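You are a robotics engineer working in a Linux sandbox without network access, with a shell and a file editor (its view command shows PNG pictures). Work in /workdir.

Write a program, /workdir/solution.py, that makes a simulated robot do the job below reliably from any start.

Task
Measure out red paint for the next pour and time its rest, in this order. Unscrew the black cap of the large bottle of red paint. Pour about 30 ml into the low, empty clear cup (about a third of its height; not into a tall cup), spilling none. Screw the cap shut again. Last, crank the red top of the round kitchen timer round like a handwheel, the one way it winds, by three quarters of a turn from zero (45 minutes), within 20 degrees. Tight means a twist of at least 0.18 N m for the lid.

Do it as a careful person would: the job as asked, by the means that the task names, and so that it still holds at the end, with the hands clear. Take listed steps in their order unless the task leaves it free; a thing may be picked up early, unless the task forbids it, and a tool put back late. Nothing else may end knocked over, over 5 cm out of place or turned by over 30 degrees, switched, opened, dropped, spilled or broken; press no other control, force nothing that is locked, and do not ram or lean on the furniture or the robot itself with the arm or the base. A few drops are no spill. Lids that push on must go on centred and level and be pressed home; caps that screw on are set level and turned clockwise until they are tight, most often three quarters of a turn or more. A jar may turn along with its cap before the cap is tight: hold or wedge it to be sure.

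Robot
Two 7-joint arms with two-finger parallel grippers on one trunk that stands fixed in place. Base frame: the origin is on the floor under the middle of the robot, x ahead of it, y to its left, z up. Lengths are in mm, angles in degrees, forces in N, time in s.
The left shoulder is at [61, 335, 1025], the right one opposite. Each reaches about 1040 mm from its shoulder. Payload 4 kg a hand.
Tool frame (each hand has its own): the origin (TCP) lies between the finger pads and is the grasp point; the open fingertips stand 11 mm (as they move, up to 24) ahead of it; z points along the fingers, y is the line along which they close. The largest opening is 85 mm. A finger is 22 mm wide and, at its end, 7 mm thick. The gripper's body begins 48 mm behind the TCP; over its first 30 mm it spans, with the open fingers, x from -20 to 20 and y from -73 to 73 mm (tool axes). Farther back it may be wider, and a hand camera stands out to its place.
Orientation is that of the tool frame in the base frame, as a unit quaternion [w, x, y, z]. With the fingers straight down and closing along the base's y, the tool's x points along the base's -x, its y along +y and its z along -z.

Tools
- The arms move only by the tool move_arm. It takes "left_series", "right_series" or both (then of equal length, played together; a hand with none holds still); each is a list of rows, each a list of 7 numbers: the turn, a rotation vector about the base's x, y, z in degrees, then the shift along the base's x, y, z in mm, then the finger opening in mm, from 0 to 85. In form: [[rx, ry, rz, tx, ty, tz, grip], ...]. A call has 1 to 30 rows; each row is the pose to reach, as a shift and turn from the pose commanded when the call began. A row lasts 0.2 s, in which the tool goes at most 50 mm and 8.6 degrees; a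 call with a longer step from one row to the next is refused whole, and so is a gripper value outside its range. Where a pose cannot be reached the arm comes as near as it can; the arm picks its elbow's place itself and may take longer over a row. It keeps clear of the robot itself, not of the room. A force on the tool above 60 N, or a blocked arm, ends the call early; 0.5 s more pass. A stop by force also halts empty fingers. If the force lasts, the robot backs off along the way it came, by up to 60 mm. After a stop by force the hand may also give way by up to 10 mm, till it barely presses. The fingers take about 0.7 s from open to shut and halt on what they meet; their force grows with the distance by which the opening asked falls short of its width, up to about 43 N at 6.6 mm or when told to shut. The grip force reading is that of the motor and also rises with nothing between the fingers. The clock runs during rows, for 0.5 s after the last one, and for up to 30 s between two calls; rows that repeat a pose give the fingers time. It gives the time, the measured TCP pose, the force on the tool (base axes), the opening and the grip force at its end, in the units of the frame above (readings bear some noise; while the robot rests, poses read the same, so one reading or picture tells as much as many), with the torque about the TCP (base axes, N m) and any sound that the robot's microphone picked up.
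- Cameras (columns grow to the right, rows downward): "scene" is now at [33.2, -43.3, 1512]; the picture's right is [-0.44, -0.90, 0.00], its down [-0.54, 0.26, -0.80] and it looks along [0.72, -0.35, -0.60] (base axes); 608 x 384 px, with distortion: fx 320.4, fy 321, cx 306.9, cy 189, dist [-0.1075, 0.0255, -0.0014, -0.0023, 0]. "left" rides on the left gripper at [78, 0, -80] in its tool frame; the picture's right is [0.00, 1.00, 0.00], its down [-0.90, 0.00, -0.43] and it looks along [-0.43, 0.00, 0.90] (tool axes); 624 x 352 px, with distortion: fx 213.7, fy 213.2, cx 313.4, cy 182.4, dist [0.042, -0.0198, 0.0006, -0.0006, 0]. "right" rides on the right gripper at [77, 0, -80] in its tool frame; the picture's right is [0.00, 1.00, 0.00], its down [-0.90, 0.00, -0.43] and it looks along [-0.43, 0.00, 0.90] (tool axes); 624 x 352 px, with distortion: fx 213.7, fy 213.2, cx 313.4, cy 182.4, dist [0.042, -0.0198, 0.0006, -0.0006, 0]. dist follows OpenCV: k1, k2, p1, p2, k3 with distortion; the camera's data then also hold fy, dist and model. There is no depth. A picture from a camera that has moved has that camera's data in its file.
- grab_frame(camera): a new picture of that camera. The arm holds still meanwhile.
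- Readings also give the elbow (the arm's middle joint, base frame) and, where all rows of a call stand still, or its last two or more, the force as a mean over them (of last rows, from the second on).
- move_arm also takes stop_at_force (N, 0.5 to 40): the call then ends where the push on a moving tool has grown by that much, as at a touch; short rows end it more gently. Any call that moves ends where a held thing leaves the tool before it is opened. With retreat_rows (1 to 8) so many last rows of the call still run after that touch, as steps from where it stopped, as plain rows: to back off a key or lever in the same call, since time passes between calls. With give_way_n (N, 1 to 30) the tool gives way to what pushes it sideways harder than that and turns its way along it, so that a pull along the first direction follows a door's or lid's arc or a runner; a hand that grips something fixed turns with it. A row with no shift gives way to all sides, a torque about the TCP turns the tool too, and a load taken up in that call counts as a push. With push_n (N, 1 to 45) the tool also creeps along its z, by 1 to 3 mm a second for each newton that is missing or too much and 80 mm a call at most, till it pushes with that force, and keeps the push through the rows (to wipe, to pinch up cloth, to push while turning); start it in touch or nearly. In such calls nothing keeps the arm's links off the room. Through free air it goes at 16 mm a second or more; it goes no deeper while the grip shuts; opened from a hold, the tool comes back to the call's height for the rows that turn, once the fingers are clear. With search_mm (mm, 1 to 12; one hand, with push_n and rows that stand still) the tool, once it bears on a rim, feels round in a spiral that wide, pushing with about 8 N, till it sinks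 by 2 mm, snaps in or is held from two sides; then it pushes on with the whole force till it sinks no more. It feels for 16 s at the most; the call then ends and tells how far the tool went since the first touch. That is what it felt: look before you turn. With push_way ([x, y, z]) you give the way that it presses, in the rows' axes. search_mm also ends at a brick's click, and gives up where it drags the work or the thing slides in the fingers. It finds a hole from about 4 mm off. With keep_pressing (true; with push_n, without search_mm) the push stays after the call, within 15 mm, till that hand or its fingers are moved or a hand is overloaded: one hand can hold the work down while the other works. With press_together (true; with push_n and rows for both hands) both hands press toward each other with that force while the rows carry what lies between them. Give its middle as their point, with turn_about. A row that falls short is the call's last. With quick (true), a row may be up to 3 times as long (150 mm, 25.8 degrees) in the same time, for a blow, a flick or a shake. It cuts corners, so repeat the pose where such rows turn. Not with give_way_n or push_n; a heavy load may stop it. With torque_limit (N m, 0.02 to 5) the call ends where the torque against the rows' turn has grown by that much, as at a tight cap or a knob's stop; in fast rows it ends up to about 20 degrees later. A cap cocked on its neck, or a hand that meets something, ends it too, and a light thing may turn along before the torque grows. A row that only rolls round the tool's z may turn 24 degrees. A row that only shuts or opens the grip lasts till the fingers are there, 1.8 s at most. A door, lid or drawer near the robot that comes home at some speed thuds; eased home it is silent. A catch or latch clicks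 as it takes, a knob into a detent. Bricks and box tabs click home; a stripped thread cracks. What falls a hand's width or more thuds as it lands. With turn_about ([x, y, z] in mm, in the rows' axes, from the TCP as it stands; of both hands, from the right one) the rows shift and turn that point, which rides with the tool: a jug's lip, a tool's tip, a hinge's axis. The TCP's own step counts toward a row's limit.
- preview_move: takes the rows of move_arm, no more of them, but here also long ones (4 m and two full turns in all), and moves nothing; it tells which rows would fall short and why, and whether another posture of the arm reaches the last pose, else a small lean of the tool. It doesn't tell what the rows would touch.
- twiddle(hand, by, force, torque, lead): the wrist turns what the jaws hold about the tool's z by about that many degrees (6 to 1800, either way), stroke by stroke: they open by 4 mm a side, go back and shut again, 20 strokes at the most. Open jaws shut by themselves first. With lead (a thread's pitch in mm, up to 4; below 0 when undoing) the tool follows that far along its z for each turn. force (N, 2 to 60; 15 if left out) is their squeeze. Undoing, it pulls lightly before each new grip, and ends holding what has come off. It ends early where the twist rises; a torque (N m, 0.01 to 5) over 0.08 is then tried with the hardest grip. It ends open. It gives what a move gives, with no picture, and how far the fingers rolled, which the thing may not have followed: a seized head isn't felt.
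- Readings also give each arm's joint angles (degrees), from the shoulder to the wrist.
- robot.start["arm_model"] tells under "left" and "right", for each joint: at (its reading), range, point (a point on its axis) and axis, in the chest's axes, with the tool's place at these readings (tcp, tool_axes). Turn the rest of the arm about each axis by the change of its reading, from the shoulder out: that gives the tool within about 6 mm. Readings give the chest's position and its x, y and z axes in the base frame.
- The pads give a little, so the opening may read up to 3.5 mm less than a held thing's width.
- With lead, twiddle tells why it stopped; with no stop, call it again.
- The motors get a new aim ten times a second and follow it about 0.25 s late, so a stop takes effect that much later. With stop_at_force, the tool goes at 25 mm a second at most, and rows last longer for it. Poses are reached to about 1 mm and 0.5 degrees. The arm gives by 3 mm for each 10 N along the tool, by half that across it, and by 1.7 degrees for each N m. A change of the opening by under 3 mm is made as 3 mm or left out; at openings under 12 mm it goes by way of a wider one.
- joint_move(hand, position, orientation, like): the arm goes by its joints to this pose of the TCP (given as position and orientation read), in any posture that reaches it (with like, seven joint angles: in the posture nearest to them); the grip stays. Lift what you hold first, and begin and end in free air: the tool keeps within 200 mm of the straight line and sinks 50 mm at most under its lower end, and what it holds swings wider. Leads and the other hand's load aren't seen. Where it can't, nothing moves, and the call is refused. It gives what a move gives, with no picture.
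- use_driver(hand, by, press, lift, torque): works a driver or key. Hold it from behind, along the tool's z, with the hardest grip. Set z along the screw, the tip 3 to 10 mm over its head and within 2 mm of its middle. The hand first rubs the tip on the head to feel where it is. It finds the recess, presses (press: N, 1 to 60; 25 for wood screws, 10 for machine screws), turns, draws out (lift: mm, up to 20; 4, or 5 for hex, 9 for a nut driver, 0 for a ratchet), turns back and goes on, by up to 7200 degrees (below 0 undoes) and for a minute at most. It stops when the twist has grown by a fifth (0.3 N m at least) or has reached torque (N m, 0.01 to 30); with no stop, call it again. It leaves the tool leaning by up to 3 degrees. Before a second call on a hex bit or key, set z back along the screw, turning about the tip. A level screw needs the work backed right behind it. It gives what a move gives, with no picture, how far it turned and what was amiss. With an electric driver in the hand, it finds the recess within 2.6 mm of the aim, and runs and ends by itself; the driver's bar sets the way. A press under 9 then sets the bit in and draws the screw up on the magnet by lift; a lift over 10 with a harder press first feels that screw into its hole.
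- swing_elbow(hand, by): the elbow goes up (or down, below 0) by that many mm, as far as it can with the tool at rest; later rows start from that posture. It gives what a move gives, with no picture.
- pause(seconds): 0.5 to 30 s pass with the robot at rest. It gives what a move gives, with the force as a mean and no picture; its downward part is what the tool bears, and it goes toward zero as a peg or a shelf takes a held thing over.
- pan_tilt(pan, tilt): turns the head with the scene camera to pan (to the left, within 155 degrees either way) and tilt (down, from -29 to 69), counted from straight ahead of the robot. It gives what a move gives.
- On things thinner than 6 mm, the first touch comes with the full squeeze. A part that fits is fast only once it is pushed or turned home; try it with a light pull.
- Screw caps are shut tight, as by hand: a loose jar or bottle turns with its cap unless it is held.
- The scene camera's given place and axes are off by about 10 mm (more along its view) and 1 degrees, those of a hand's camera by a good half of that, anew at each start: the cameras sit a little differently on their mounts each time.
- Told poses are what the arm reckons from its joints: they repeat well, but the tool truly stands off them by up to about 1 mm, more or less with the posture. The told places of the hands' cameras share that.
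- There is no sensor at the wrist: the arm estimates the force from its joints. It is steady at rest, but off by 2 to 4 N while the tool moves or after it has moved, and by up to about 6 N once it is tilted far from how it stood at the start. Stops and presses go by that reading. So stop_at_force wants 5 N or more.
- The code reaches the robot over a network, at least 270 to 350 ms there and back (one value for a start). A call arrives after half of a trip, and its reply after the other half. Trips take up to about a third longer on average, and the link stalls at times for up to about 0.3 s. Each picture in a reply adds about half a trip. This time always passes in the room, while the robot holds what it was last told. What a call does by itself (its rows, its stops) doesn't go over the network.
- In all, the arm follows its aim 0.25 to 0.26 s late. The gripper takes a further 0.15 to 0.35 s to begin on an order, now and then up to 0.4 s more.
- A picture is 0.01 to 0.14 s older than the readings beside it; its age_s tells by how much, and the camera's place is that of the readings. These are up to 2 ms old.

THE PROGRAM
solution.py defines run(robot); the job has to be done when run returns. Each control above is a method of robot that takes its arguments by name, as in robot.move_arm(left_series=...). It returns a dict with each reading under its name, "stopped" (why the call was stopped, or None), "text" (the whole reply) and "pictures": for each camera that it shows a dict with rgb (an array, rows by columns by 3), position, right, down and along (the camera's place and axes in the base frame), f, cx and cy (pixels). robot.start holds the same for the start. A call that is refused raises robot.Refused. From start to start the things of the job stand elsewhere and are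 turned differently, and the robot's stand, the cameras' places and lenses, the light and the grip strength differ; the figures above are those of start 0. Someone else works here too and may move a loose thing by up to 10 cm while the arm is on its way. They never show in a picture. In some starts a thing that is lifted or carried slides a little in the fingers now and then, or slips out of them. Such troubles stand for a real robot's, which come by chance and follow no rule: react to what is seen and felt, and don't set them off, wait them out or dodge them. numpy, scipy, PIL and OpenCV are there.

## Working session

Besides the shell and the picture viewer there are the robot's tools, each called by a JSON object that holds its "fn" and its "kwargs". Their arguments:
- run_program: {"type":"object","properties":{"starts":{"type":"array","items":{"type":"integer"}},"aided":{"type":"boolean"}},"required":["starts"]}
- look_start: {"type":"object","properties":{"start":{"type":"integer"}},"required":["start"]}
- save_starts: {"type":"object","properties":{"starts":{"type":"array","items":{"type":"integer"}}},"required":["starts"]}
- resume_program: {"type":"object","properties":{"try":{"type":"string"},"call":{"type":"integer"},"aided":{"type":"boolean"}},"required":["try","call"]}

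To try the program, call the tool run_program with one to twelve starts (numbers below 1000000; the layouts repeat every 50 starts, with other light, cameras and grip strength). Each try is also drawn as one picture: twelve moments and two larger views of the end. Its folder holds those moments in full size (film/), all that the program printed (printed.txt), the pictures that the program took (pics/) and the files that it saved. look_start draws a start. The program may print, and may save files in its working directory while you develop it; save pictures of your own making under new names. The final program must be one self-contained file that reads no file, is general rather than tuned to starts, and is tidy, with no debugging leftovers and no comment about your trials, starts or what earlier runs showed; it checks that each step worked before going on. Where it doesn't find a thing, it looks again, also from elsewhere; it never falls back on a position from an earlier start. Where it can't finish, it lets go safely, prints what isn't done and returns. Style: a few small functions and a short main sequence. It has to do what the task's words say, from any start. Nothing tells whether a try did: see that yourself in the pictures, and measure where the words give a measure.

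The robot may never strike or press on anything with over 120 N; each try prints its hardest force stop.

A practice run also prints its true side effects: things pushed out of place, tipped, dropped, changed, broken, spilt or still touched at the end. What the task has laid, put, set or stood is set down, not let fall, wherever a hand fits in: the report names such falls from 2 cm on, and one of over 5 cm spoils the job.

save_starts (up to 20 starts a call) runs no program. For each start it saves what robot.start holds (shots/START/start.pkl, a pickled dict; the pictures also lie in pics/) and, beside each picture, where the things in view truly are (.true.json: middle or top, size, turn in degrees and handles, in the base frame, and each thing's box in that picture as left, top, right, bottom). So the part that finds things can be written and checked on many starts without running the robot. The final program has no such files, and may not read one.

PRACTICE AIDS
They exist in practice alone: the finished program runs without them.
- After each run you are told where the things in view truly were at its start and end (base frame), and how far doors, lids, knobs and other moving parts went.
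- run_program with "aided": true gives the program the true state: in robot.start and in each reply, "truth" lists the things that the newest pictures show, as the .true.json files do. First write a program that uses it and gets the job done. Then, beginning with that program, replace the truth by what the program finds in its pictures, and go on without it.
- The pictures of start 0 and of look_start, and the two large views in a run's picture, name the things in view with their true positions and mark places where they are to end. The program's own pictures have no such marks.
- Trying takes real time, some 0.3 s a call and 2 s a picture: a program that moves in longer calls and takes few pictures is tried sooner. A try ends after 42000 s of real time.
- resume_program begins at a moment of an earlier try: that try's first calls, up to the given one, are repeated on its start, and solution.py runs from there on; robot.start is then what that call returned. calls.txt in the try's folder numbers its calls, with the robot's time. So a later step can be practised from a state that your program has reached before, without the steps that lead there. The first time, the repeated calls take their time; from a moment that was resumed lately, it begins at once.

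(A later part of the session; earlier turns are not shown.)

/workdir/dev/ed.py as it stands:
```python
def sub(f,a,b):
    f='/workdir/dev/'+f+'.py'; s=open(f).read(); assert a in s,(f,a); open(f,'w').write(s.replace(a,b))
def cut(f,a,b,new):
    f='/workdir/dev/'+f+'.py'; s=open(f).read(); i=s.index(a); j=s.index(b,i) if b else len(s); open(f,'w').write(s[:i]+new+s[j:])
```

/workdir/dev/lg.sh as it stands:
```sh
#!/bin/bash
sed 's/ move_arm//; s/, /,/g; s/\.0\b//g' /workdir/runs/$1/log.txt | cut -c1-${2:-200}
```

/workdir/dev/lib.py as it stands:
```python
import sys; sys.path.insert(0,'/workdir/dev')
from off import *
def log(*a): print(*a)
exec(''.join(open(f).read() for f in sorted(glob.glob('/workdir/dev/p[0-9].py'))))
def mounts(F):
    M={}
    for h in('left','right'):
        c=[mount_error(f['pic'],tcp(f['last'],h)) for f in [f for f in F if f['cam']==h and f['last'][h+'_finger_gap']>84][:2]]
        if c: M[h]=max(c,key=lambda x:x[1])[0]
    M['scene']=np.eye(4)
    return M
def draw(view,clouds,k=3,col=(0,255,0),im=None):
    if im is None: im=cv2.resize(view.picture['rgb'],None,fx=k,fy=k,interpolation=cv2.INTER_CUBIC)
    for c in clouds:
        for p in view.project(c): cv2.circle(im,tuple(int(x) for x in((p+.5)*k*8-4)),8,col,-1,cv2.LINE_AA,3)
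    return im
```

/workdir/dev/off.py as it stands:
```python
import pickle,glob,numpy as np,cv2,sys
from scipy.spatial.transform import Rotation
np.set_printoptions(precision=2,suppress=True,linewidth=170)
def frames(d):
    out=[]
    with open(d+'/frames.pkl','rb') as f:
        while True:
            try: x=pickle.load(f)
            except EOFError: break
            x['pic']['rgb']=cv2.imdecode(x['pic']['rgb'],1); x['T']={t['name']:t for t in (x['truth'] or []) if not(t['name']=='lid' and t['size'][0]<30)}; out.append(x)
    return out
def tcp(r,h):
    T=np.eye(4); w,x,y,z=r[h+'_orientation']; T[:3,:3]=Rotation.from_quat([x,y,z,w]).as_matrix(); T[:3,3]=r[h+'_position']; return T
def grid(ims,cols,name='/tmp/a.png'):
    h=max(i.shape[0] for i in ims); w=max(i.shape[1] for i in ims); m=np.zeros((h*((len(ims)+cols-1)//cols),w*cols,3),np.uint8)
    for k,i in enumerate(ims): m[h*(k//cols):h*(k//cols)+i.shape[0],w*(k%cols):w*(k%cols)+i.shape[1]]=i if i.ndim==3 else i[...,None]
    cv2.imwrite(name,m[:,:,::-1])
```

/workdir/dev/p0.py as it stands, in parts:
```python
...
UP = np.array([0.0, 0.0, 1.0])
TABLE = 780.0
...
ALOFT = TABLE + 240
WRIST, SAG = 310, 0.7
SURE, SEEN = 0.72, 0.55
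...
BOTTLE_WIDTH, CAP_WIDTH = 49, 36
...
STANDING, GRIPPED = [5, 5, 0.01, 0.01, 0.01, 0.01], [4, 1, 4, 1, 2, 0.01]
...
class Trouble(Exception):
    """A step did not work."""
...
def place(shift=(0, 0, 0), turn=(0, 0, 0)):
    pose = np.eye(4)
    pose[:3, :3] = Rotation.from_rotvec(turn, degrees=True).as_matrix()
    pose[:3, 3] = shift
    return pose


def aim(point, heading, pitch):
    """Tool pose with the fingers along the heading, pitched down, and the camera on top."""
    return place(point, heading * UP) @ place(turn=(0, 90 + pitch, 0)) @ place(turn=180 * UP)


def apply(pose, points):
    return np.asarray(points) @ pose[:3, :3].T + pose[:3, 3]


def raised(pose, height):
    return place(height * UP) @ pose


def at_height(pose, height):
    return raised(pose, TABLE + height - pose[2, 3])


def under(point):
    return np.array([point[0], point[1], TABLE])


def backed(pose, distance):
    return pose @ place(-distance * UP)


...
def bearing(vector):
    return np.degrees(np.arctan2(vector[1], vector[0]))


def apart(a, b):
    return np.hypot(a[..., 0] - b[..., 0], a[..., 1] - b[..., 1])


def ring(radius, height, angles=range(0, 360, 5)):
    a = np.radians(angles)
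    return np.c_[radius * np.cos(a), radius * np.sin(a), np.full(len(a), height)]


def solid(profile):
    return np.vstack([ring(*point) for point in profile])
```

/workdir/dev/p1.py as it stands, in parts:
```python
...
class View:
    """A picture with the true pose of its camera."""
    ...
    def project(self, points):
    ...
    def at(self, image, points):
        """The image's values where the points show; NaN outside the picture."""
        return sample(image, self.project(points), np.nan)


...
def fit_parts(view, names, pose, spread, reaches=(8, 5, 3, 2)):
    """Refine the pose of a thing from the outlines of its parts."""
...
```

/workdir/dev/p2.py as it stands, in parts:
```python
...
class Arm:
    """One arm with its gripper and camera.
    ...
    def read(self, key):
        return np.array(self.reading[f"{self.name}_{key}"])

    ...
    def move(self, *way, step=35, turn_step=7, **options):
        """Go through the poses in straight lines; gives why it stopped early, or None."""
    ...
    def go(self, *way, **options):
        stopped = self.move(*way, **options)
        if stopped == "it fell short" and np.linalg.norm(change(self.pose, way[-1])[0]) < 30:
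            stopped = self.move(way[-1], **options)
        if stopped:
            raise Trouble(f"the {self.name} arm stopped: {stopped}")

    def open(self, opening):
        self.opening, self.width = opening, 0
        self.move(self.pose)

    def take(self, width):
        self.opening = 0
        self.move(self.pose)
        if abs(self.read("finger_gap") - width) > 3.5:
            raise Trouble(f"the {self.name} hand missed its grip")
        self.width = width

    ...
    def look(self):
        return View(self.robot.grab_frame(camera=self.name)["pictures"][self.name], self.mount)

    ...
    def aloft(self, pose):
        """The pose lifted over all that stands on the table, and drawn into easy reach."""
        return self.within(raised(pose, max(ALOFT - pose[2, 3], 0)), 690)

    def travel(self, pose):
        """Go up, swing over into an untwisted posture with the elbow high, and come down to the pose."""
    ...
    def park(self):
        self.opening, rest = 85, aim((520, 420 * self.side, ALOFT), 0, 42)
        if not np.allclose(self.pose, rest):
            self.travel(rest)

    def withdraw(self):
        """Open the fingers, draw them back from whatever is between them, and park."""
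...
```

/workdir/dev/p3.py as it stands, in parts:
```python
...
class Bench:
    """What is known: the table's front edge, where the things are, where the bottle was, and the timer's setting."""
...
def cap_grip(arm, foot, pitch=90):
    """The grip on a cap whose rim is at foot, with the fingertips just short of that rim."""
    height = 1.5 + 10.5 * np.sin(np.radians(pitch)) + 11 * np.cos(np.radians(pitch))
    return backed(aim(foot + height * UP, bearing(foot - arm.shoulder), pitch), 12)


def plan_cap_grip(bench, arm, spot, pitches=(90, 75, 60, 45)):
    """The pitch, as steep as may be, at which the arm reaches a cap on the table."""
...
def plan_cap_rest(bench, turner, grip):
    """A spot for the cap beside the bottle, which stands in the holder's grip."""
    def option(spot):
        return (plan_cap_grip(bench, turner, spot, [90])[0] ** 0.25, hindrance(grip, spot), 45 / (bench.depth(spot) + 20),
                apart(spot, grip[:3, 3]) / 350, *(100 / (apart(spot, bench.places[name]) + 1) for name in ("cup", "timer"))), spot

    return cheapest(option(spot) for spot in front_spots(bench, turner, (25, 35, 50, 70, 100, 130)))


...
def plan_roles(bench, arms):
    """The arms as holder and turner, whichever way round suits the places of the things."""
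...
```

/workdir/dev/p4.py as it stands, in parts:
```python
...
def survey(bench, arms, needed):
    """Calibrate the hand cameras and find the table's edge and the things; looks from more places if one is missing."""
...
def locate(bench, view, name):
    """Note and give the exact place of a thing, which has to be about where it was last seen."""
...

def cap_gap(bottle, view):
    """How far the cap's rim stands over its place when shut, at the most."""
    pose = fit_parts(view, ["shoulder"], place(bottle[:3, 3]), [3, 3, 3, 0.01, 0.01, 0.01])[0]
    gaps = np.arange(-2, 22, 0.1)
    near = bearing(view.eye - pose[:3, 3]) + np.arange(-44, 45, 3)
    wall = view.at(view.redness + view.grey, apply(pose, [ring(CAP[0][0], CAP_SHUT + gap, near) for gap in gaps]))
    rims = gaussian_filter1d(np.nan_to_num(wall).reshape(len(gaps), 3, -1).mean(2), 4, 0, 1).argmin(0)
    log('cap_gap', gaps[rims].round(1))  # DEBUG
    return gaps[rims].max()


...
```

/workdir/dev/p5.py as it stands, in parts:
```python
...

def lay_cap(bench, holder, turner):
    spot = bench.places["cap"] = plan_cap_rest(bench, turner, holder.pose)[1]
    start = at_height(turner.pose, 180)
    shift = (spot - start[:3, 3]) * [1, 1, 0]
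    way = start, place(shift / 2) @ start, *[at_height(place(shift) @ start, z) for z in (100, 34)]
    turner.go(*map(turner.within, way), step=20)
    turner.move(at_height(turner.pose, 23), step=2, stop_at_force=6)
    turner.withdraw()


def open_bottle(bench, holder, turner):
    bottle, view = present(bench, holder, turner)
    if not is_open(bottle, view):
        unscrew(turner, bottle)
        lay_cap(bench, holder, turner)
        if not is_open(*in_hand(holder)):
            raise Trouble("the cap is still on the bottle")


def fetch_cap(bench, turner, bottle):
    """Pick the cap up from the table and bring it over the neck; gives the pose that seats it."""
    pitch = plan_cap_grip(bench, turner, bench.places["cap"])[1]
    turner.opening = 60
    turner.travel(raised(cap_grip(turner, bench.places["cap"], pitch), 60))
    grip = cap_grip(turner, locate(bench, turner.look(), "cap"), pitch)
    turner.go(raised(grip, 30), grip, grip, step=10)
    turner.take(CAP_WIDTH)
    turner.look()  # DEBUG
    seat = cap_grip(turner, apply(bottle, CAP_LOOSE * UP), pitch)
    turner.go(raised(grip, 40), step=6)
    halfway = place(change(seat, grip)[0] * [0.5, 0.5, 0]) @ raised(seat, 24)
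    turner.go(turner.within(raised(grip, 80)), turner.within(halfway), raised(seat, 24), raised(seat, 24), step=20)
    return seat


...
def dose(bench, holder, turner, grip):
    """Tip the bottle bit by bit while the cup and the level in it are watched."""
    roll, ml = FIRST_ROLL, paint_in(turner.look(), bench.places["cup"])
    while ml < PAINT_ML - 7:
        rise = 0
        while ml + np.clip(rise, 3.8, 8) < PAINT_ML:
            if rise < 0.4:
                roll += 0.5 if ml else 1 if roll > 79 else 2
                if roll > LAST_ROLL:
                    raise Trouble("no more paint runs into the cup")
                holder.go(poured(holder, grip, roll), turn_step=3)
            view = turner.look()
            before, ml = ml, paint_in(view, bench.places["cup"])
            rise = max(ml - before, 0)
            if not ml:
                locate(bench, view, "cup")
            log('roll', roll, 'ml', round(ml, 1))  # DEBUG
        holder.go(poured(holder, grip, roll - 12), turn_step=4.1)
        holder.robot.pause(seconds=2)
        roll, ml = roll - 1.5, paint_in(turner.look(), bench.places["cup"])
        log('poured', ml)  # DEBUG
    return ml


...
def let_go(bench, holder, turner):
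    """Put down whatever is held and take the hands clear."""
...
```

View /tmp/a.png

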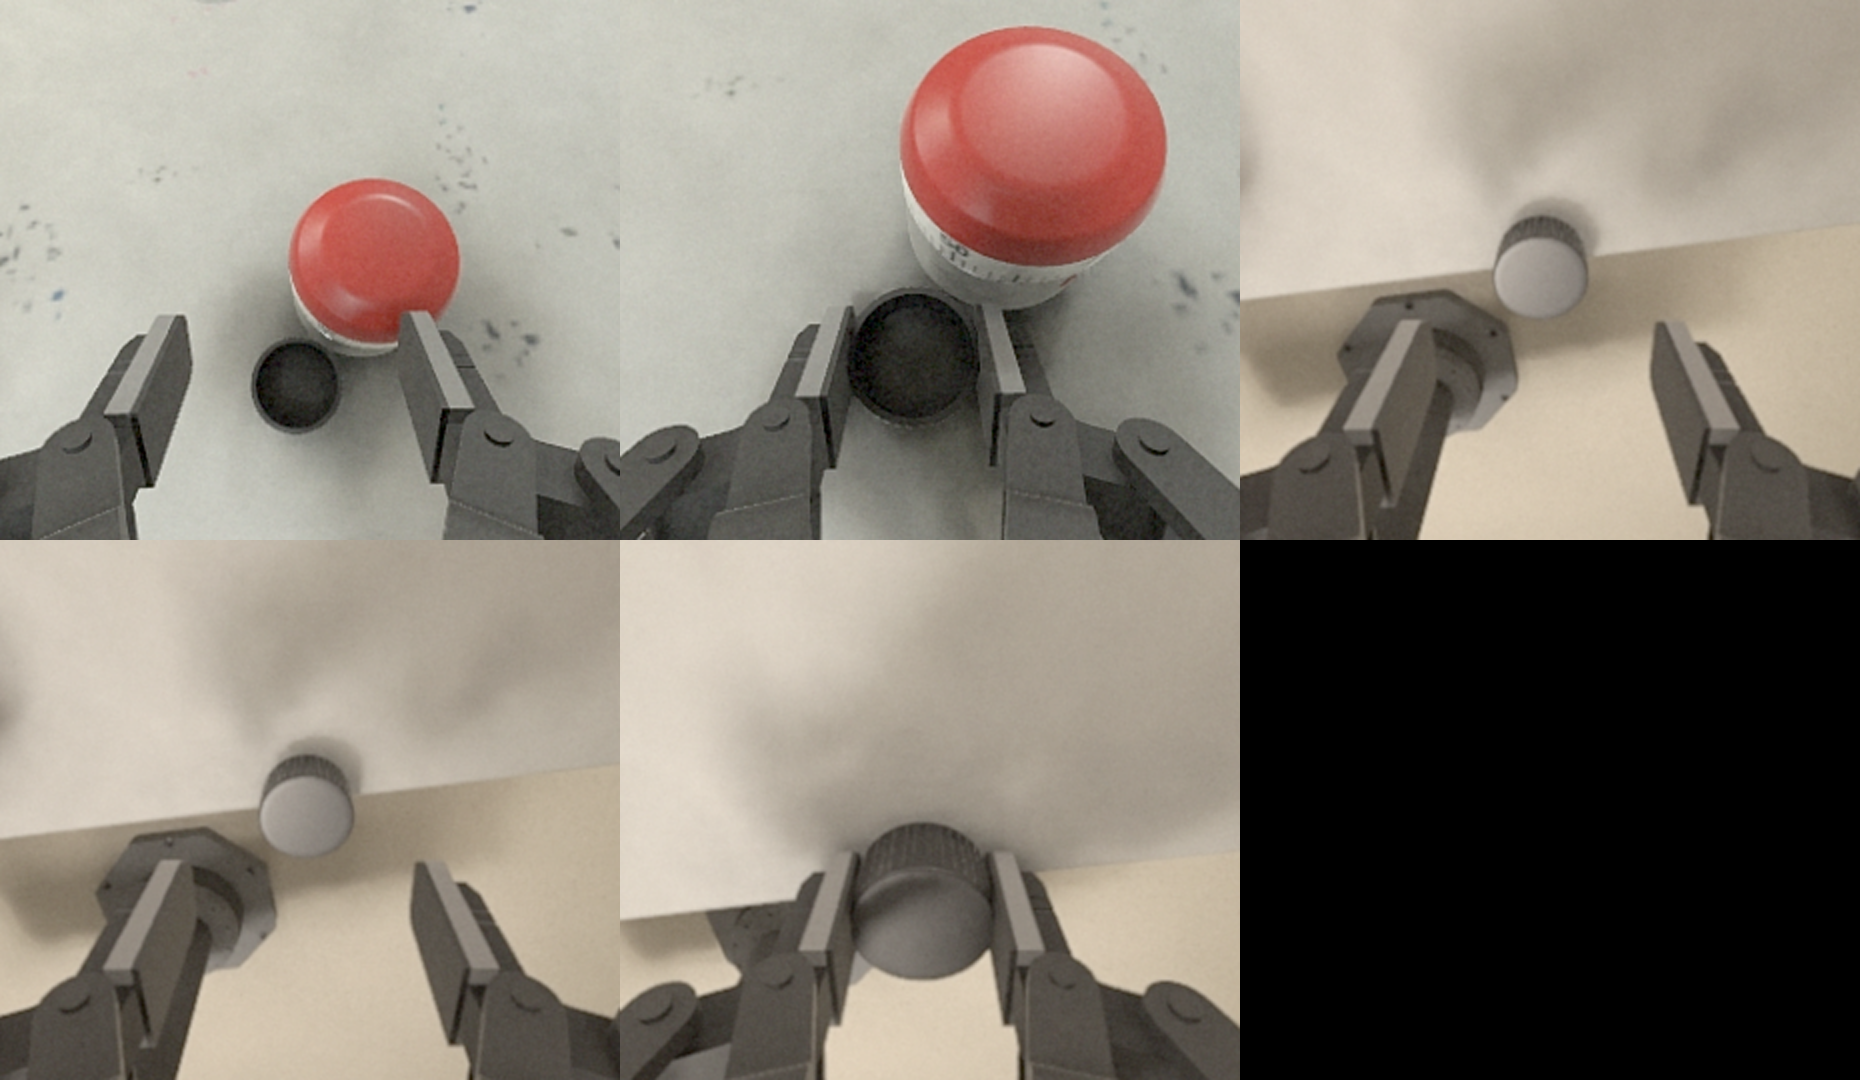

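```bash
cd /workdir && cat > dev/thollow.py <<'E'
exec(open('/workdir/dev/lib.py').read())
def log(*a): pass
import re
ims=[]
for d in sys.argv[1:]:
    F=frames(d); 
    G=[f for f in F if 'fetch_cap' in f['who'] and 'look' in f['who']]
    if not G: continue
    M=mounts(F)
    L=[l for l in open(d+'/log.txt') if l.startswith('locate cap')][-1]
    spot=np.array([*map(float,re.findall(r'\[([^]]*)\]',L)[1].split()),TABLE])
    out=[]
    for f in G[-2:]:
        v=View(f['pic'],M[f['cam']])
        pose,share=fit_parts(v,['loose cap'],place(spot),STANDING)
        prof=[np.median(v.at(v.grey,apply(pose,ring(r,20.8)))) for r in (3,8,12,14,16,17)]
        near=bearing(v.eye-spot)+np.arange(-30,31,10)
        wall=np.median([v.at(v.grey,apply(pose,ring(18,z,near))) for z in (8,12,16)])
        out.append((np.round(prof).astype(int).tolist(),int(wall),round(float(share),2)))
        c=v.project(spot+[0,0,15]).astype(int); ims.append(cv2.resize((255*(f['pic']['rgb'][c[1]-50:c[1]+50,c[0]-50:c[0]+50]/255.)**.6).astype(np.uint8),None,fx=1.5,fy=1.5))
    print(d,*out)
grid(ims,10)
E
python3 dev/thollow.py runs/025* runs/026*; grep -n "survey" runs/026_start28/log.txt | cut -c1-80 | head -12; sed -n 55,66p runs/026_start28/calls.txt | cut -c1-150; cat dev/xb.sh; cat dev/x2.py
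```

```text
runs/025_start10 ([91, 90, 90, 88, 85, 90], 40, 0.99) ([58, 50, 40, 35, 42, 43], 28, 0.61)
runs/025_start11 ([79, 80, 78, 77, 77, 82], 35, 0.99) ([47, 39, 32, 27, 29, 32], 21, 0.6)
runs/025_start13 ([72, 71, 69, 69, 61, 64], 37, 0.99) ([44, 41, 40, 38, 36, 47], 28, 0.69)
runs/025_start14 ([96, 95, 94, 94, 86, 89], 39, 0.99) ([61, 51, 41, 36, 42, 47], 30, 0.72)
runs/025_start15 ([90, 91, 91, 92, 83, 91], 47, 0.99) ([54, 44, 33, 32, 43, 51], 34, 0.7)
runs/025_start16 ([94, 95, 93, 92, 87, 92], 38, 0.99) ([64, 55, 42, 38, 43, 45], 30, 0.65)
runs/025_start17 ([90, 92, 90, 89, 86, 91], 38, 0.99) ([52, 42, 34, 30, 33, 35], 23, 0.64)
runs/025_start18 ([99, 99, 97, 96, 88, 96], 41, 0.99) ([66, 55, 45, 41, 42, 45], 29, 0.67)
runs/025_start19 ([95, 95, 94, 93, 83, 71], 38, 0.6) ([62, 51, 42, 37, 41, 47], 29, 0.65)
runs/025_start20 ([159, 83, 79, 81, 87, 87], 40, 0.21) ([171, 85, 77, 78, 79, 80], 40, 0.18)
runs/025_start8 ([128, 127, 123, 120, 104, 96], 39, 0.85) ([58, 55, 55, 57, 54, 53], 28, 0.56)
runs/026_start20 ([111, 109, 107, 105, 97, 97], 51, 0.99) ([54, 47, 39, 34, 40, 46], 36, 0.75)
runs/026_start21 ([117, 114, 112, 110, 96, 99], 44, 0.99) ([57, 49, 40, 39, 48, 51], 31, 0.65)
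runs/026_start22 ([108, 108, 107, 106, 97, 102], 48, 0.99) ([71, 60, 50, 43, 47, 50], 35, 0.75)
runs/026_start23 ([98, 97, 95, 94, 86, 86], 36, 0.99) ([53, 44, 35, 31, 37, 40], 23, 0.57)
runs/026_start24 ([118, 117, 115, 114, 104, 113], 58, 0.99) ([50, 43, 36, 32, 39, 49], 37, 0.75)
runs/026_start25 ([89, 89, 87, 86, 74, 75], 33, 0.99) ([49, 42, 33, 35, 40, 44], 25, 0.63)
runs/026_start26 ([106, 106, 104, 103, 94, 96], 40, 0.99) ([68, 56, 46, 40, 44, 45], 27, 0.74)
runs/026_start27 ([110, 108, 104, 102, 95, 93], 41, 0.99) ([55, 43, 37, 33, 38, 46], 30, 0.61)
runs/026_start28 ([19, 13, 8, 6, 18, 32], 31, 0.79) ([12, 11, 6, 5, 8, 15], 15, 0.42)
runs/026_start29 ([104, 102, 99, 98, 91, 95], 51, 0.99) ([39, 33, 29, 28, 33, 42], 32, 0.75)
runs/026_start3 ([104, 104, 102, 100, 94, 104], 46, 0.99) ([65, 56, 48, 44, 45, 50], 33, 0.66)
runs/026_start5 ([85, 85, 84, 83, 76, 80], 37, 0.99) ([55, 46, 38, 33, 35, 36], 25, 0.69)
11:#9 t=33.1 survey move_arm left p=[520.0, 130.0, 1020.1] F=[-1.9, -1.2, -0.1] 
12:#11 t=37.0 survey move_arm left p=[519.7, 420.5, 1019.6] F=[0.3, 1.3, 0.3] T=
14:#13 t=40.8 survey move_arm right p=[520.1, -129.8, 1019.1] F=[1.2, -1.7, -0.6
15:#15 t=44.6 survey move_arm right p=[519.6, -420.3, 1020.5] F=[0.4, -1.4, 0.2]
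17:survey {'cup': ([675.0, -17.5], 0.9900000095367432), 'timer': ([717.5, -457.5
73:#59 t=162.0 survey move_arm left p=[520.0, 129.5, 1019.4] F=[-1.1, 0.8, 1.3] 
74:#61 t=165.8 survey move_arm left p=[520.2, 420.6, 1019.5] F=[-1.8, 0.4, 0.3] 
76:#63 t=169.7 survey move_arm right p=[520.0, -130.2, 1020.0] F=[0.9, -1.8, -0.
77:#65 t=173.6 survey move_arm right p=[519.9, -420.1, 1020.1] F=[0.2, 0.9, -1.0
79:survey {'cap': ([687.5, -430.0], 0.8700000047683716), 'bottle': ([690.0, -242
262:#183 t=450.3 survey move_arm left p=[519.8, 129.5, 1019.3] F=[-1.6, 0.1, 0.4
263:#185 t=454.2 survey move_arm left p=[519.2, 420.3, 1019.8] F=[-1.2, -0.4, 0.
55 151.1 s move_arm
56 152.7 s move_arm
57 157.8 s joint_move
58 158.8 s move_arm
59 162.0 s move_arm
60 162.3 s grab_frame
61 165.8 s move_arm
62 166.1 s grab_frame
63 169.7 s move_arm
64 170.0 s grab_frame
65 173.6 s move_arm
66 173.8 s grab_frame
#!/bin/bash
cd /workdir; cat dev/p[0-9].py dev/$1.py dev/rec.py > solution.py; python3 -m py_compile solution.py; rm -rf __pycache__; date
def run(robot):
    bench, arms = Bench(), (Arm(robot, "left"), Arm(robot, "right"))
    for arm in arms:
        arm.move(place(np.array([480, 400 * arm.side, 1080]) - arm.pose[:3, 3]) @ arm.pose)
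    survey(bench, arms, ['timer', 'bottle', 'cup'])
    wind_timer(bench, *arms)
```

View /tmp/a.png

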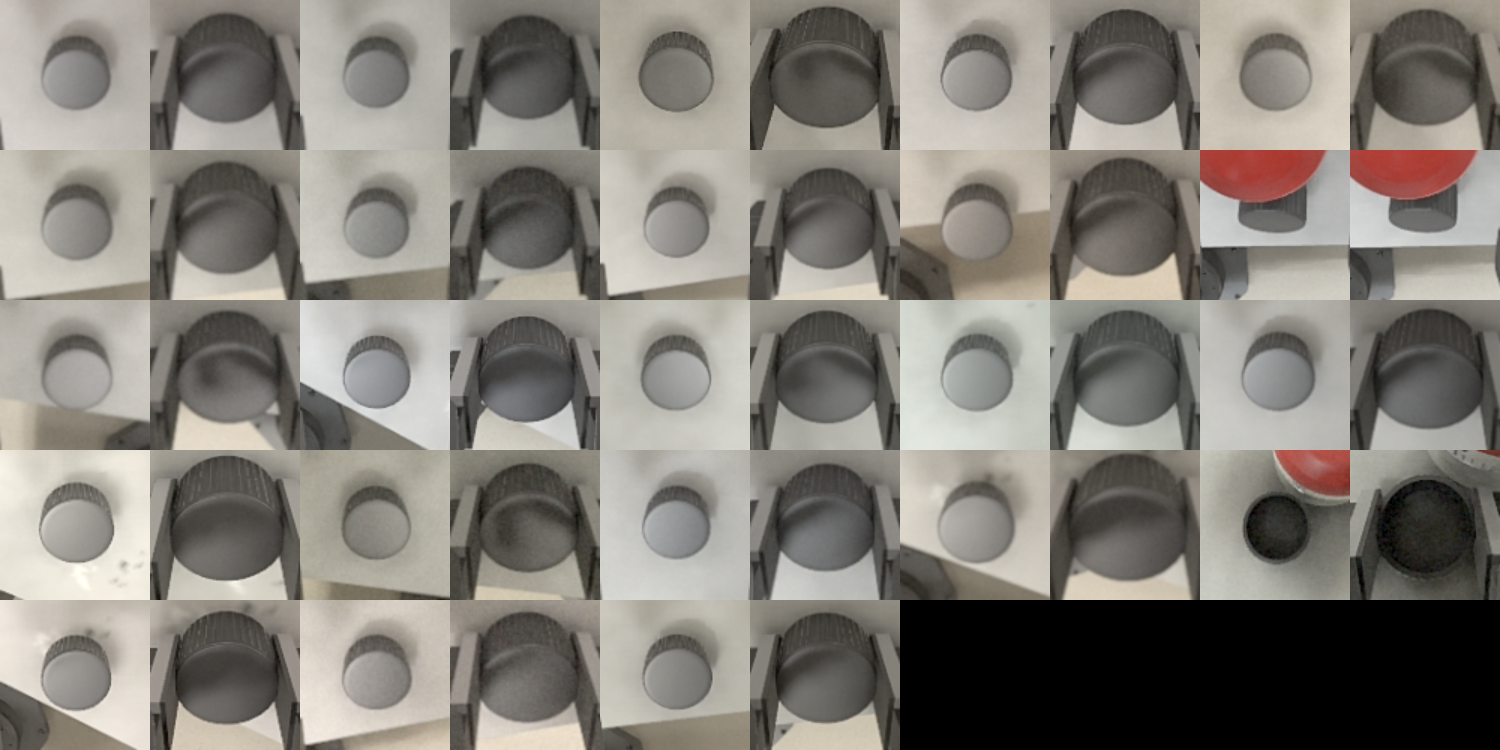

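```bash
cd /workdir && cp -r dev /tmp/dev_026 && cat > /tmp/e.py <<'E'
exec(open('/workdir/dev/ed.py').read())
sub('p4','''def cap_gap(''','''def is_hollow(view, cap):
    """Whether the cap on the table shows its dark inside."""
    inside = view.at(view.grey, cap + solid([(10, 21), (14, 21)]))
    log('hollow', np.percentile(inside, [20, 50]).round(), np.median(view.at(view.grey, cap + ring(17, 21))).round(), np.percentile(view.grey, 70).round())  # DEBUG
    return np.percentile(inside, 20) < 0.55 * np.median(view.at(view.grey, cap + ring(17, 21)))


def cap_gap(''')
cut('p5','def lay_cap','def open_bottle','''def lay_cap(bench, arm, other):
    spot = bench.places["cap"] = plan_cap_rest(bench, arm, other.pose)[1]
    start = at_height(arm.pose, 180)
    shift = (spot - start[:3, 3]) * [1, 1, 0]
    way = start, place(shift / 2) @ start, *[at_height(place(shift) @ start, z) for z in (100, 34)]
    arm.go(*map(arm.within, way), step=20)
    arm.move(at_height(arm.pose, 23), step=2, stop_at_force=6)
    arm.withdraw()


''')
sub('p5','lay_cap(bench, holder, turner)','lay_cap(bench, turner, holder)')
sub('p5','def fetch_cap(bench, turner, bottle):','''def turn_cap_over(bench, giver, taker, pitch):
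    """Pass a cap that is held upside down to the other hand, which lays it down the right way up."""
    taker.withdraw()
    offer = aim((740, 0, ALOFT), -90 * giver.side, 0) @ place(turn=-90 * giver.side * UP)
    cap = offer @ np.linalg.inv(cap_grip(giver, giver.shoulder))
    giver.travel(cap @ cap_grip(giver, giver.shoulder, pitch))
    grip = aim(apply(cap, -3 * UP), -90 * taker.side, 0)
    taker.opening = 56
    taker.travel(backed(grip, 90))
    taker.go(grip, grip, step=10)
    taker.look()  # DEBUG
    taker.take(CAP_WIDTH)
    giver.open(56)
    giver.go(backed(giver.pose, 90), step=10)
    giver.park()
    taker.travel(taker.aloft(aim(grip[:3, 3], 0, 90)))
    lay_cap(bench, taker, giver)


def fetch_cap(bench, holder, turner, bottle):''')
sub('p5','''    grip = cap_grip(turner, locate(bench, turner.look(), "cap"), pitch)
''','''    view = turner.look()
    grip = cap_grip(turner, locate(bench, view, "cap"), pitch)
''')
sub('p5','''    turner.go(raised(grip, 40), step=6)
''','''    turner.go(raised(grip, 40), step=6)
    if is_hollow(view, bench.places["cap"]):
        turn_cap_over(bench, turner, holder, pitch)
        raise Trouble("the cap lay upside down")
''')
sub('p5','fetch_cap(bench, turner, bottle)','fetch_cap(bench, holder, turner, bottle)')
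sub('p5','> 0.8:','> 1.6:')
sub('p3','apart(spot, grip[:3, 3]) / 350','apart(spot, bench.places["bottle"]) / 350')
sub('p3','for name in ("cup", "timer"))), spot','for name in ("bottle", "cup", "timer"))), spot')
sub('p3','"""A spot for the cap beside the bottle, which stands in the holder\'s grip."""','"""A spot for the cap beside the bottle and clear of the other hand, which is at grip."""')
E
python3 /tmp/e.py
cat > dev/x3.py <<'E'
def run(robot):
    steps = [("screw the cap shut", close_bottle, ["bottle", "cup", "timer", "cap"])]
    bench, arms = Bench(), (Arm(robot, "left"), Arm(robot, "right"))
    for arm in arms:
        arm.pose = aim((520, 420 * arm.side, ALOFT), 0, 42)
    for tries_left in range(2, -1, -1):
        try:
            let_go(bench, *arms)
            if tries_left:
                survey(bench, arms, steps[0][2])
                arms = plan_roles(bench, arms)
                while steps:
                    steps[0][1](bench, *arms)
                    steps.pop(0)
                return
        except (Trouble, robot.Refused) as trouble:
            print(f"Trying to {steps[0][0]}: {trouble}.")
            log('TROUBLE', steps[0][0], trouble)  # DEBUG
E
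cat > /tmp/t.py <<'E'
exec(open('/workdir/dev/lib.py').read())
class A: pass
for side in (1,-1):
    g=A(); g.side=side; g.shoulder=np.array([61,335*side,1025.])
    offer = aim((740, 0, ALOFT), -90 * g.side, 0) @ place(turn=-90 * g.side * UP)
    cap = offer @ np.linalg.inv(cap_grip(g, g.shoulder))
    for p in (90,45): print(side,p,(cap@cap_grip(g,g.shoulder,p))[:3].T)
    print(apply(cap,-3*UP))
E
python3 /tmp/t.py; dev/xb.sh x3
```

```text
1 90 [[   1.    0.    0.]
 [  -0.    0.    1.]
 [   0.   -1.    0.]
 [ 740.    0. 1020.]]
1 45 [[   0.71    0.71   -0.  ]
 [  -0.      0.      1.  ]
 [   0.71   -0.71    0.  ]
 [ 731.51    1.19 1020.  ]]
[  679. -1052.  1355.]
-1 90 [[   1.   -0.    0.]
 [   0.    0.   -1.]
 [   0.    1.    0.]
 [ 740.    0. 1020.]]
-1 45 [[   0.71   -0.71    0.  ]
 [   0.      0.     -1.  ]
 [   0.71    0.71    0.  ]
 [ 731.51   -1.19 1020.  ]]
[ 679. 1052. 1355.]
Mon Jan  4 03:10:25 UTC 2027
```

```bash
cd /workdir && cat > /tmp/e.py <<'E'
exec(open('/workdir/dev/ed.py').read())
cut('p5','    offer = aim','    taker.opening = 56','''    offer = aim(HANDOVER, -90 * giver.side, 0) @ place(turn=-90 * giver.side * UP)
    giver.travel(offer @ np.linalg.inv(cap_grip(giver, 0)) @ cap_grip(giver, 0, pitch))
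    grip = backed(aim(HANDOVER, -90 * taker.side, 0), 27)
''')
sub('p0','WRIST, SAG','HANDOVER = (740, 0, ALOFT)\nWRIST, SAG')
E
python3 /tmp/e.py; dev/xb.sh x3
```

```text
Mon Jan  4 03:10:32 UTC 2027
```

{"fn": "resume_program", "kwargs": {"try": "026_start28", "call": 58, "aided": true}}

```text
start 28: the program ran to its end; ended at 422 s after 107 calls; force stops 0; side effects: stock crimson is still touched; picture: runs/027_start28/film.png
truly, at the start (base frame, mm): large paint bottle middle [756.0, 263.0, 854.0], turned 33.0 degrees; clean paint cup middle [673.0, -19.0, 802.0], turned -167.0 degrees; dial middle [720.0, -463.0, 828.0], turned to 0.0 degrees (shut 0.0, open 355.0); lid middle [756.0, 263.0, 921.0], turned 33.0 degrees
truly, at the end (base frame, mm): large paint bottle middle [659.0, 300.0, 854.0], turned 83.0 degrees; clean paint cup middle [673.0, -19.0, 802.0], turned -167.0 degrees; dial middle [725.0, -463.0, 828.0], turned to 1.0 degrees (shut 0.0, open 355.0); lid middle [660.0, 300.0, 921.0], turned 94.0 degrees; lid middle [948.0, 304.0, 850.0], turned -78.0 degrees; small paint bottle middle [948.0, 304.0, 820.0], turned -78.0 degrees; lid middle [958.0, 369.0, 850.0], turned -118.0 degrees; small paint bottle middle [958.0, 369.0, 820.0], turned -118.0 degrees; paint caddy middle [991.0, 325.0, 800.0], turned -93.0 degrees; lid middle [1011.0, 267.0, 850.0], turned -23.0 degrees; small paint bottle middle [1011.0, 267.0, 820.0], turned -23.0 degrees; lid middle [1041.0, 312.0, 850.0], turned -73.0 degrees; small paint bottle middle [1041.0, 312.0, 820.0], turned -73.0 degrees; lid middle [1038.0, 365.0, 850.0], turned -103.0 degrees; small paint bottle middle [1038.0, 365.0, 820.0], turned -103.0 degrees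; lid middle [1047.0, 265.0, 850.0], turned -123.0 degrees
truly, parts that move: dial turns from 0 (shut) to 355 (open) degrees: 0 at the start, 0 to 6.3 on the way, 1 at the end
Trying to screw the cap shut: the cap lay upside down.
```

```bash
cd /workdir && python3 dev/sum.py runs/027_start28; dev/lg.sh 027_start28 200 | grep -E -A1 "turn_cap_over|hollow" | grep -v "^--" | cut -c1-190 | head -70
```

```text
== runs/027_start28
 survey [[(cu 0.98) (ca 0.83) (bo 1.0) (ti 1.0)] [(ca 0.99) (bo 0.99) (cu 0.97) (ti 1.0)]]
 locate bot:0.78/0.88 bot:0.87/0.88 cap:0.66/0.58 bot:0.68/0.92 bot:0.81/0.92 cap:0.92/0.99
 slid 0.83:0.7 0.74*6:-21.9 0.76:-21.1 0.75:-21.5 0.89:-20.5 0.9:0.9 0.91:1.
 dose  | [] seat ['13.4', '-0.9'] gap ['[0.1 0. -0.1]']
  REFUSED joint_move it found no way there; nothing moved
  TROUBLE screw the cap shut the cap lay upside down
  #95 close_bottle  st in row 6 (left hand): the force on the tool changed by as much as was asked; the commanded pose now lies o
  #96 close_bottle  the left tool went since the first touch: [0.0,3.7,-14.2] / st in row 2 (left hand): it sank and bears again,
  #100 close_bottle><genexpr>>twiddle  rolled: 260.0 / strokes: 4 / st: torque asked for
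 wound 
hollow [ 6. 27.] 38 160
#27 t=210.9 close_bottle>fetch_cap>turn_cap_over>withdraw>open left p=[687.5,-240,851.9] F=[-3,-1.8,1.9] T=[0.3,0.28,0.38] gap=75.7 J=[32,72,-18,82,3,-55,16] 
#27   truth dial [725,-463,828] y t 5.7; lid [683,-429,830] y90 t180 
#28 t=213.1 close_bottle>fetch_cap>turn_cap_over>withdraw left p=[639.9,-195.6,887.8] F=[-3.1,-3.2,1.9] T=[0.18,0.1,0.65] gap=76 J=[30,64,-18,98,2,-64,16] 
#28   truth dial [725,-463,828] y t 5.5
#29 t=214.7 close_bottle>fetch_cap>turn_cap_over>withdraw>park>travel left p=[639,-195,1019.4] F=[-1.8,-2.3,2.2] T=[0.27,0.34,0.38] gap=85.2 J=[29,48,-20,100,-3,-50,17] 
#29   truth dial [725,-463,828] y t 5.3
#30 t=220.5 close_bottle>fetch_cap>turn_cap_over>withdraw>park>travel joint_move left p=[535.5,425.7,1019.6] F=[-1.4,1.2,0.3] T=[-0.12,0.04,-0.22] gap=85.2 J=[-80,15,-68,127,-15,0,33] 
#30   truth dial [725,-463,828] y t 4.8
#31 t=221.5 close_bottle>fetch_cap>turn_cap_over>withdraw>park>travel left p=[520.1,420.4,1019.9] F=[-0.2,0.7,0.2] T=[-0.03,0.17,-0.2] gap=85.2 J=[-88,14,-76,130,-15,0,33] 
#31   truth dial [725,-463,828] y t 4.7
#32 t=223.3 close_bottle>fetch_cap>turn_cap_over>travel right p=[677.4,-428.8,1020.8] F=[1,-0.3,0.2] T=[0.09,0.37,0.11] gap=35.5 J=[-17,26,-12,86,9,39,-7] 
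#32   truth dial [725,-463,828] y t 4.5; lid [682,-430,1005] y90 t180 
#33 t=230 close_bottle>fetch_cap>turn_cap_over>travel joint_move right p=[733.9,-2.7,1020.3] F=[0.4,-1.7,-0.1] T=[0.12,0.75,0.19] gap=35.5 J=[-27,77,-68,89,-96,21,82] 
#33   truth dial [725,-463,828] y t 3.8; lid [739,14,1020] y-178 t90 
#34 t=231 close_bottle>fetch_cap>turn_cap_over>travel right p=[733.8,-2.4,1020.2] F=[0.4,-1.7,-0.1] T=[0.13,0.73,0.18] gap=35.5 J=[-26,77,-68,89,-96,21,82] 
#34   truth dial [725,-463,828] y t 3.7; lid [738,14,1020] y-178 t90 
#35 t=232.5 close_bottle>fetch_cap>turn_cap_over>travel left p=[535.2,426,1019.8] F=[-3.2,-0.1,-0.2] T=[0.03,-0.22,-0.08] gap=56.4 J=[-80,15,-68,127,-14,0,33] 
#35   truth dial [725,-463,828] y t 3.6; lid [739,14,1020] y-178 t90 
#36 t=240.4 close_bottle>fetch_cap>turn_cap_over>travel joint_move left p=[739.4,117.1,1019.5] F=[-1.7,-3.6,4.6] T=[0.74,0.25,0.37] gap=56.4 J=[0,73,26,44,71,-107,-66] 
#36   truth dial [725,-463,828] y t 2.8
#37 t=241.4 close_bottle>fetch_cap>turn_cap_over>travel left p=[739.5,117.1,1019.7] F=[-2,-3.7,4.7] T=[0.7,0.2,0.36] gap=56.4 J=[0,73,26,44,71,-107,-66] 
#37   truth dial [725,-463,828] y t 2.7
#38 t=244.4 close_bottle>fetch_cap>turn_cap_over left p=[739.9,26.7,1020.3] F=[-1.5,-3.4,2.6] T=[0.49,-0.05,0.31] gap=56.4 J=[7,72,24,46,69,-100,-65] 
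#38   truth dial [725,-463,828] y t 2.4; lid [738,14,1020] y-178 t90 
#40 t=246.8 close_bottle>fetch_cap>turn_cap_over>take left p=[739.5,26.9,1020.2] F=[-2.9,-3,3.4] T=[0.54,0.14,0.14] gap=36 J=[7,72,24,46,70,-100,-65] 
#40   truth dial [725,-463,828] y t 2.1; lid [739,14,1020] y-179 t90 
#41 t=248.2 close_bottle>fetch_cap>turn_cap_over>open right p=[734.2,-2.5,1020.1] F=[0.6,-2.8,1.2] T=[-0.01,0.84,0.28] gap=55.9 J=[-26,77,-68,89,-96,21,82] 
#41   truth dial [725,-463,828] y t 2; lid [740,14,1020] y-178 t90 
#42 t=251 close_bottle>fetch_cap>turn_cap_over right p=[688.6,-80.7,1020.1] F=[0,-1.9,-0.2] T=[0.01,0.74,0.33] gap=55.9 J=[-38,75,-68,100,-91,24,79] 
#42   truth dial [725,-463,828] y t 1.7; lid [739,14,1020] y-178 t90 
#43 t=252.6 close_bottle>fetch_cap>turn_cap_over>park>travel right p=[688.8,-80.2,1020.2] F=[0.1,-1.8,-0.3] T=[0.02,0.73,0.33] gap=84.8 J=[-38,75,-68,100,-91,24,79] 
#43   truth dial [725,-463,828] y t 1.6
#44 t=257.4 close_bottle>fetch_cap>turn_cap_over>park>travel joint_move right p=[535.9,-425.4,1019.7] F=[0.4,-0.7,0.9] T=[0.09,0.48,0.1] gap=84.8 J=[-79,14,-67,127,-26,1,44] 
#44   truth dial [725,-463,828] y t 1.1
#45 t=258.3 close_bottle>fetch_cap>turn_cap_over>park>travel right p=[520.1,-420.5,1020.7] F=[0.3,-1.8,1.1] T=[0.15,0.5,0.31] gap=84.8 J=[-88,14,-75,130,-26,0,44] 
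#45   truth dial [725,-463,828] y t 1; lid [740,14,1020] y-178 t90 
#46 t=259.3 close_bottle>fetch_cap>turn_cap_over>travel left p=[740.1,26.9,1020.1] F=[-1.5,-3.3,3.1] T=[0.5,0.08,0.25] gap=36 J=[7,72,24,46,69,-100,-65] 
#46   truth lid [739,14,1020] y-178 t90 
#47 t=264.3 close_bottle>fetch_cap>turn_cap_over>travel left p=[626,78,1019.9] F=[1.3,0.1,0.8] T=[0.19,0.24,-0.07] gap=36 J=[46,64,100,45,101,-114,-176] 
#47   truth lid [626,77,1008] y-10 t1 
#48 t=265.5 close_bottle>fetch_cap>turn_cap_over>travel left p=[626.2,78.2,1019.9] F=[1.9,0,1.2] T=[0.16,0.32,-0.03] gap=36 J=[46,64,100,45,101,-114,-175] 
#48   truth lid [626,77,1007] y-10 t1 
#49 t=269.3 close_bottle>fetch_cap>turn_cap_over>lay_cap left p=[673.3,119.4,813.4] F=[0.2,-0.3,1.1] T=[0.24,0.09,-0.01] gap=36 J=[44,78,87,58,101,-93,-165] 
#49   truth lid [673,118,801] y-10 t1 
#50 t=271.3 close_bottle>fetch_cap>turn_cap_over>lay_cap left p=[672.7,119.2,804.7] F=[0.9,-0.9,3.6] T=[0.13,0.29,-0.03] gap=36 J=[45,78,86,59,101,-92,-165] 
#50   truth lid [672,118,792] y-10 t1 
#51 t=272.7 close_bottle>fetch_cap>turn_cap_over>lay_cap>withdraw>open left p=[672.5,119.3,803.2] F=[1.1,-0.8,0.7] T=[0.2,0.48,0.09] gap=61.2 J=[45,78,86,59,101,-92,-165] 
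#51   truth lid [672,118,790] y-9 t0 
#52 t=274.1 close_bottle>fetch_cap>turn_cap_over>lay_cap>withdraw left p=[673.2,119.2,830.9] F=[0,0,0.8] T=[0.02,0.09,0.01] gap=61.2 J=[44,76,87,57,102,-94,-166] 
#53 t=280.9 close_bottle>fetch_cap>turn_cap_over>lay_cap>withdraw>park>travel left p=[645.9,128,1020.1] F=[0.7,0.2,-0.1] T=[0.05,0.34,0.01] gap=85.2 J=[38,57,73,39,125,-107,-12] 
#54 t=290.2 close_bottle>fetch_cap>turn_cap_over>lay_cap>withdraw>park>travel joint_move left p=[536.1,425.8,1019.7] F=[-0.7,0.8,0.4] T=[-0.17,0.09,-0.26] gap=85.2 J=[-79,15,-68,127,0,1,19] 
#55 t=291.2 close_bottle>fetch_cap>turn_cap_over>lay_cap>withdraw>park>travel left p=[519.9,420,1019.7] F=[0.7,1,0.1] T=[-0.04,0.15,-0.27] gap=85.2 J=[-87,14,-75,130,0,0,19] 
TROUBLE screw the cap shut the cap lay upside down
hollow [67. 79.] 71 151
#93 t=366.6 close_bottle>fetch_cap left p=[659.9,298.6,962.7] F=[1.2,-1.8,0.4] T=[0.48,0.38,-0.06] gap=36 J=[12,44,20,57,-14,81,9] 
```

View /workdir/runs/027_start28/film.png

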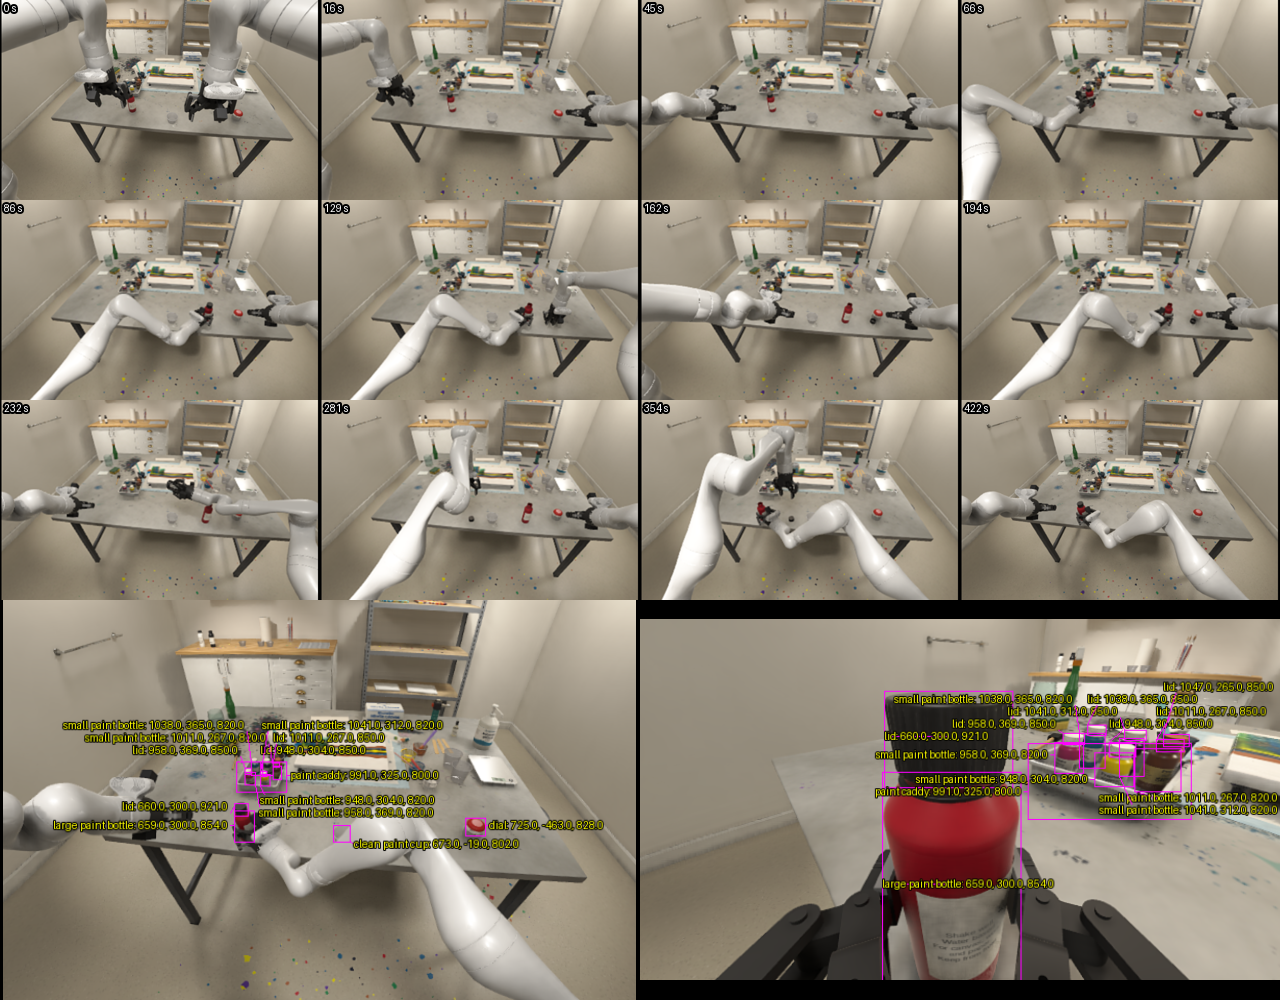

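```bash
cd /workdir && cat > dev/x4.py <<'E'
def run(robot):
    bench, arms = Bench(), (Arm(robot, "left"), Arm(robot, "right"))
    for arm in arms:
        arm.pose = aim((520, 420 * arm.side, ALOFT), 0, 42)
    survey(bench, arms, ["bottle", "cup", "timer"])
    arm = arms[0]
    def truth():
        for cam in ('left', 'right', 'scene'):
            r = robot.grab_frame(camera=cam)
            t = [t for t in r['truth'] if t['name'] == 'lid' and 30 < max(t['size']) < 45]
            if t:
                log('CAP', t[0]); return np.array(t[0]['centre'], float), t[0].get('tilt', 0)
    goal = np.array([720, 200, TABLE])
    for tilt in (0, 3, 6, 10, 15, 20, 30, None):
        c, t = truth()
        if 20 < t < 160: break
        pitch = plan_cap_grip(bench, arm, under(c))[1] if tilt is not None else 45
        grip = cap_grip(arm, under(c), pitch)
        arm.opening = 60
        arm.travel(raised(grip, 60))
        v = arm.look(); log(is_hollow(v, under(c)), t)
        arm.go(grip, grip); arm.take(CAP_WIDTH); arm.go(raised(grip, 40))
        if tilt is None:
            arm.go(aim(goal + 60 * UP, -90, 45), aim(goal + 60 * UP, -90, 90), aim(goal + 60 * UP, -90, 135))
            arm.move(aim(goal + 20 * UP, -90, 135), step=3, stop_at_force=6)
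            arm.open(60); arm.go(raised(arm.pose, 60), aim(goal + 100 * UP, 0, 90))
        else:
            p = cap_grip(arm, goal + 140 * UP, pitch) @ place(turn=(0, -tilt, 0))
            arm.go(p, p); arm.open(60)
        arm.park()
    truth()
E
dev/xb.sh x4; grep -n "" runs/027_start28/calls.txt | sed -n 110,116p
```

```text
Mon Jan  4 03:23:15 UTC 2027
110:110 274.1 s move_arm
111:111 280.9 s move_arm
112:112 290.2 s joint_move
113:113 291.2 s move_arm
114:114 294.8 s move_arm
115:115 295.1 s grab_frame
116:116 298.8 s move_arm
```

{"fn": "resume_program", "kwargs": {"try": "027_start28", "call": 113, "aided": true}}

```text
start 28: the program crashed; ended at 391 s after 50 calls; force stops 0; side effects: stock crimson/cap was dropped, not set down; picture: runs/028_start28/film.png
truly, at the start (base frame, mm): large paint bottle middle [756.0, 263.0, 854.0], turned 33.0 degrees; clean paint cup middle [673.0, -19.0, 802.0], turned -167.0 degrees; dial middle [720.0, -463.0, 828.0], turned to 0.0 degrees (shut 0.0, open 355.0); lid middle [756.0, 263.0, 921.0], turned 33.0 degrees
truly, at the end (base frame, mm): 
truly, parts that move: dial turns from 0 (shut) to 355 (open) degrees: 0 at the start, 0 to 6.3 on the way, 1 at the end
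Traceback (most recent call last):
  File "solution.py", line 1073, in run
    _run(_Rec(robot))
    ~~~~^^^^^^^^^^^^^
  File "solution.py", line 1024, in run
    c, t = truth()
    ^^^^
TypeError: cannot unpack non-iterable NoneType object
```

```bash
cd /workdir && d=$(ls -d runs/028*); grep -E "^CAP|^hollow|^True|^False" $d/log.txt | cut -c1-200; tail -5 $d/printed.txt; tail -2 $d/calls.txt
```

```text
CAP {'name': 'lid', 'centre': [673.0, 117.0, 790.0], 'size': [36.0, 36.0, 21.0], 'yaw': -14.0, 'tilt': 0, 'foot_top_z': [780.0, 801.0]}
hollow [74. 86.] 73.0 170.0
False 0
CAP {'name': 'lid', 'centre': [719.0, 199.0, 790.0], 'size': [36.0, 36.0, 21.0], 'yaw': -9.0, 'tilt': 0, 'foot_top_z': [780.0, 801.0]}
hollow [72. 86.] 69.0 166.0
False 0
CAP {'name': 'lid', 'centre': [647.0, 87.0, 790.0], 'size': [36.0, 36.0, 21.0], 'yaw': -65.0, 'tilt': 180, 'foot_top_z': [780.0, 801.0]}
hollow [ 6. 25.] 64.0 155.0
True 180
    ~~~~^^^^^^^^^^^^^
  File "solution.py", line 1024, in run
    c, t = truth()
    ^^^^
TypeError: cannot unpack non-iterable NoneType object
162 390.1 s grab_frame
163 390.5 s grab_frame
```

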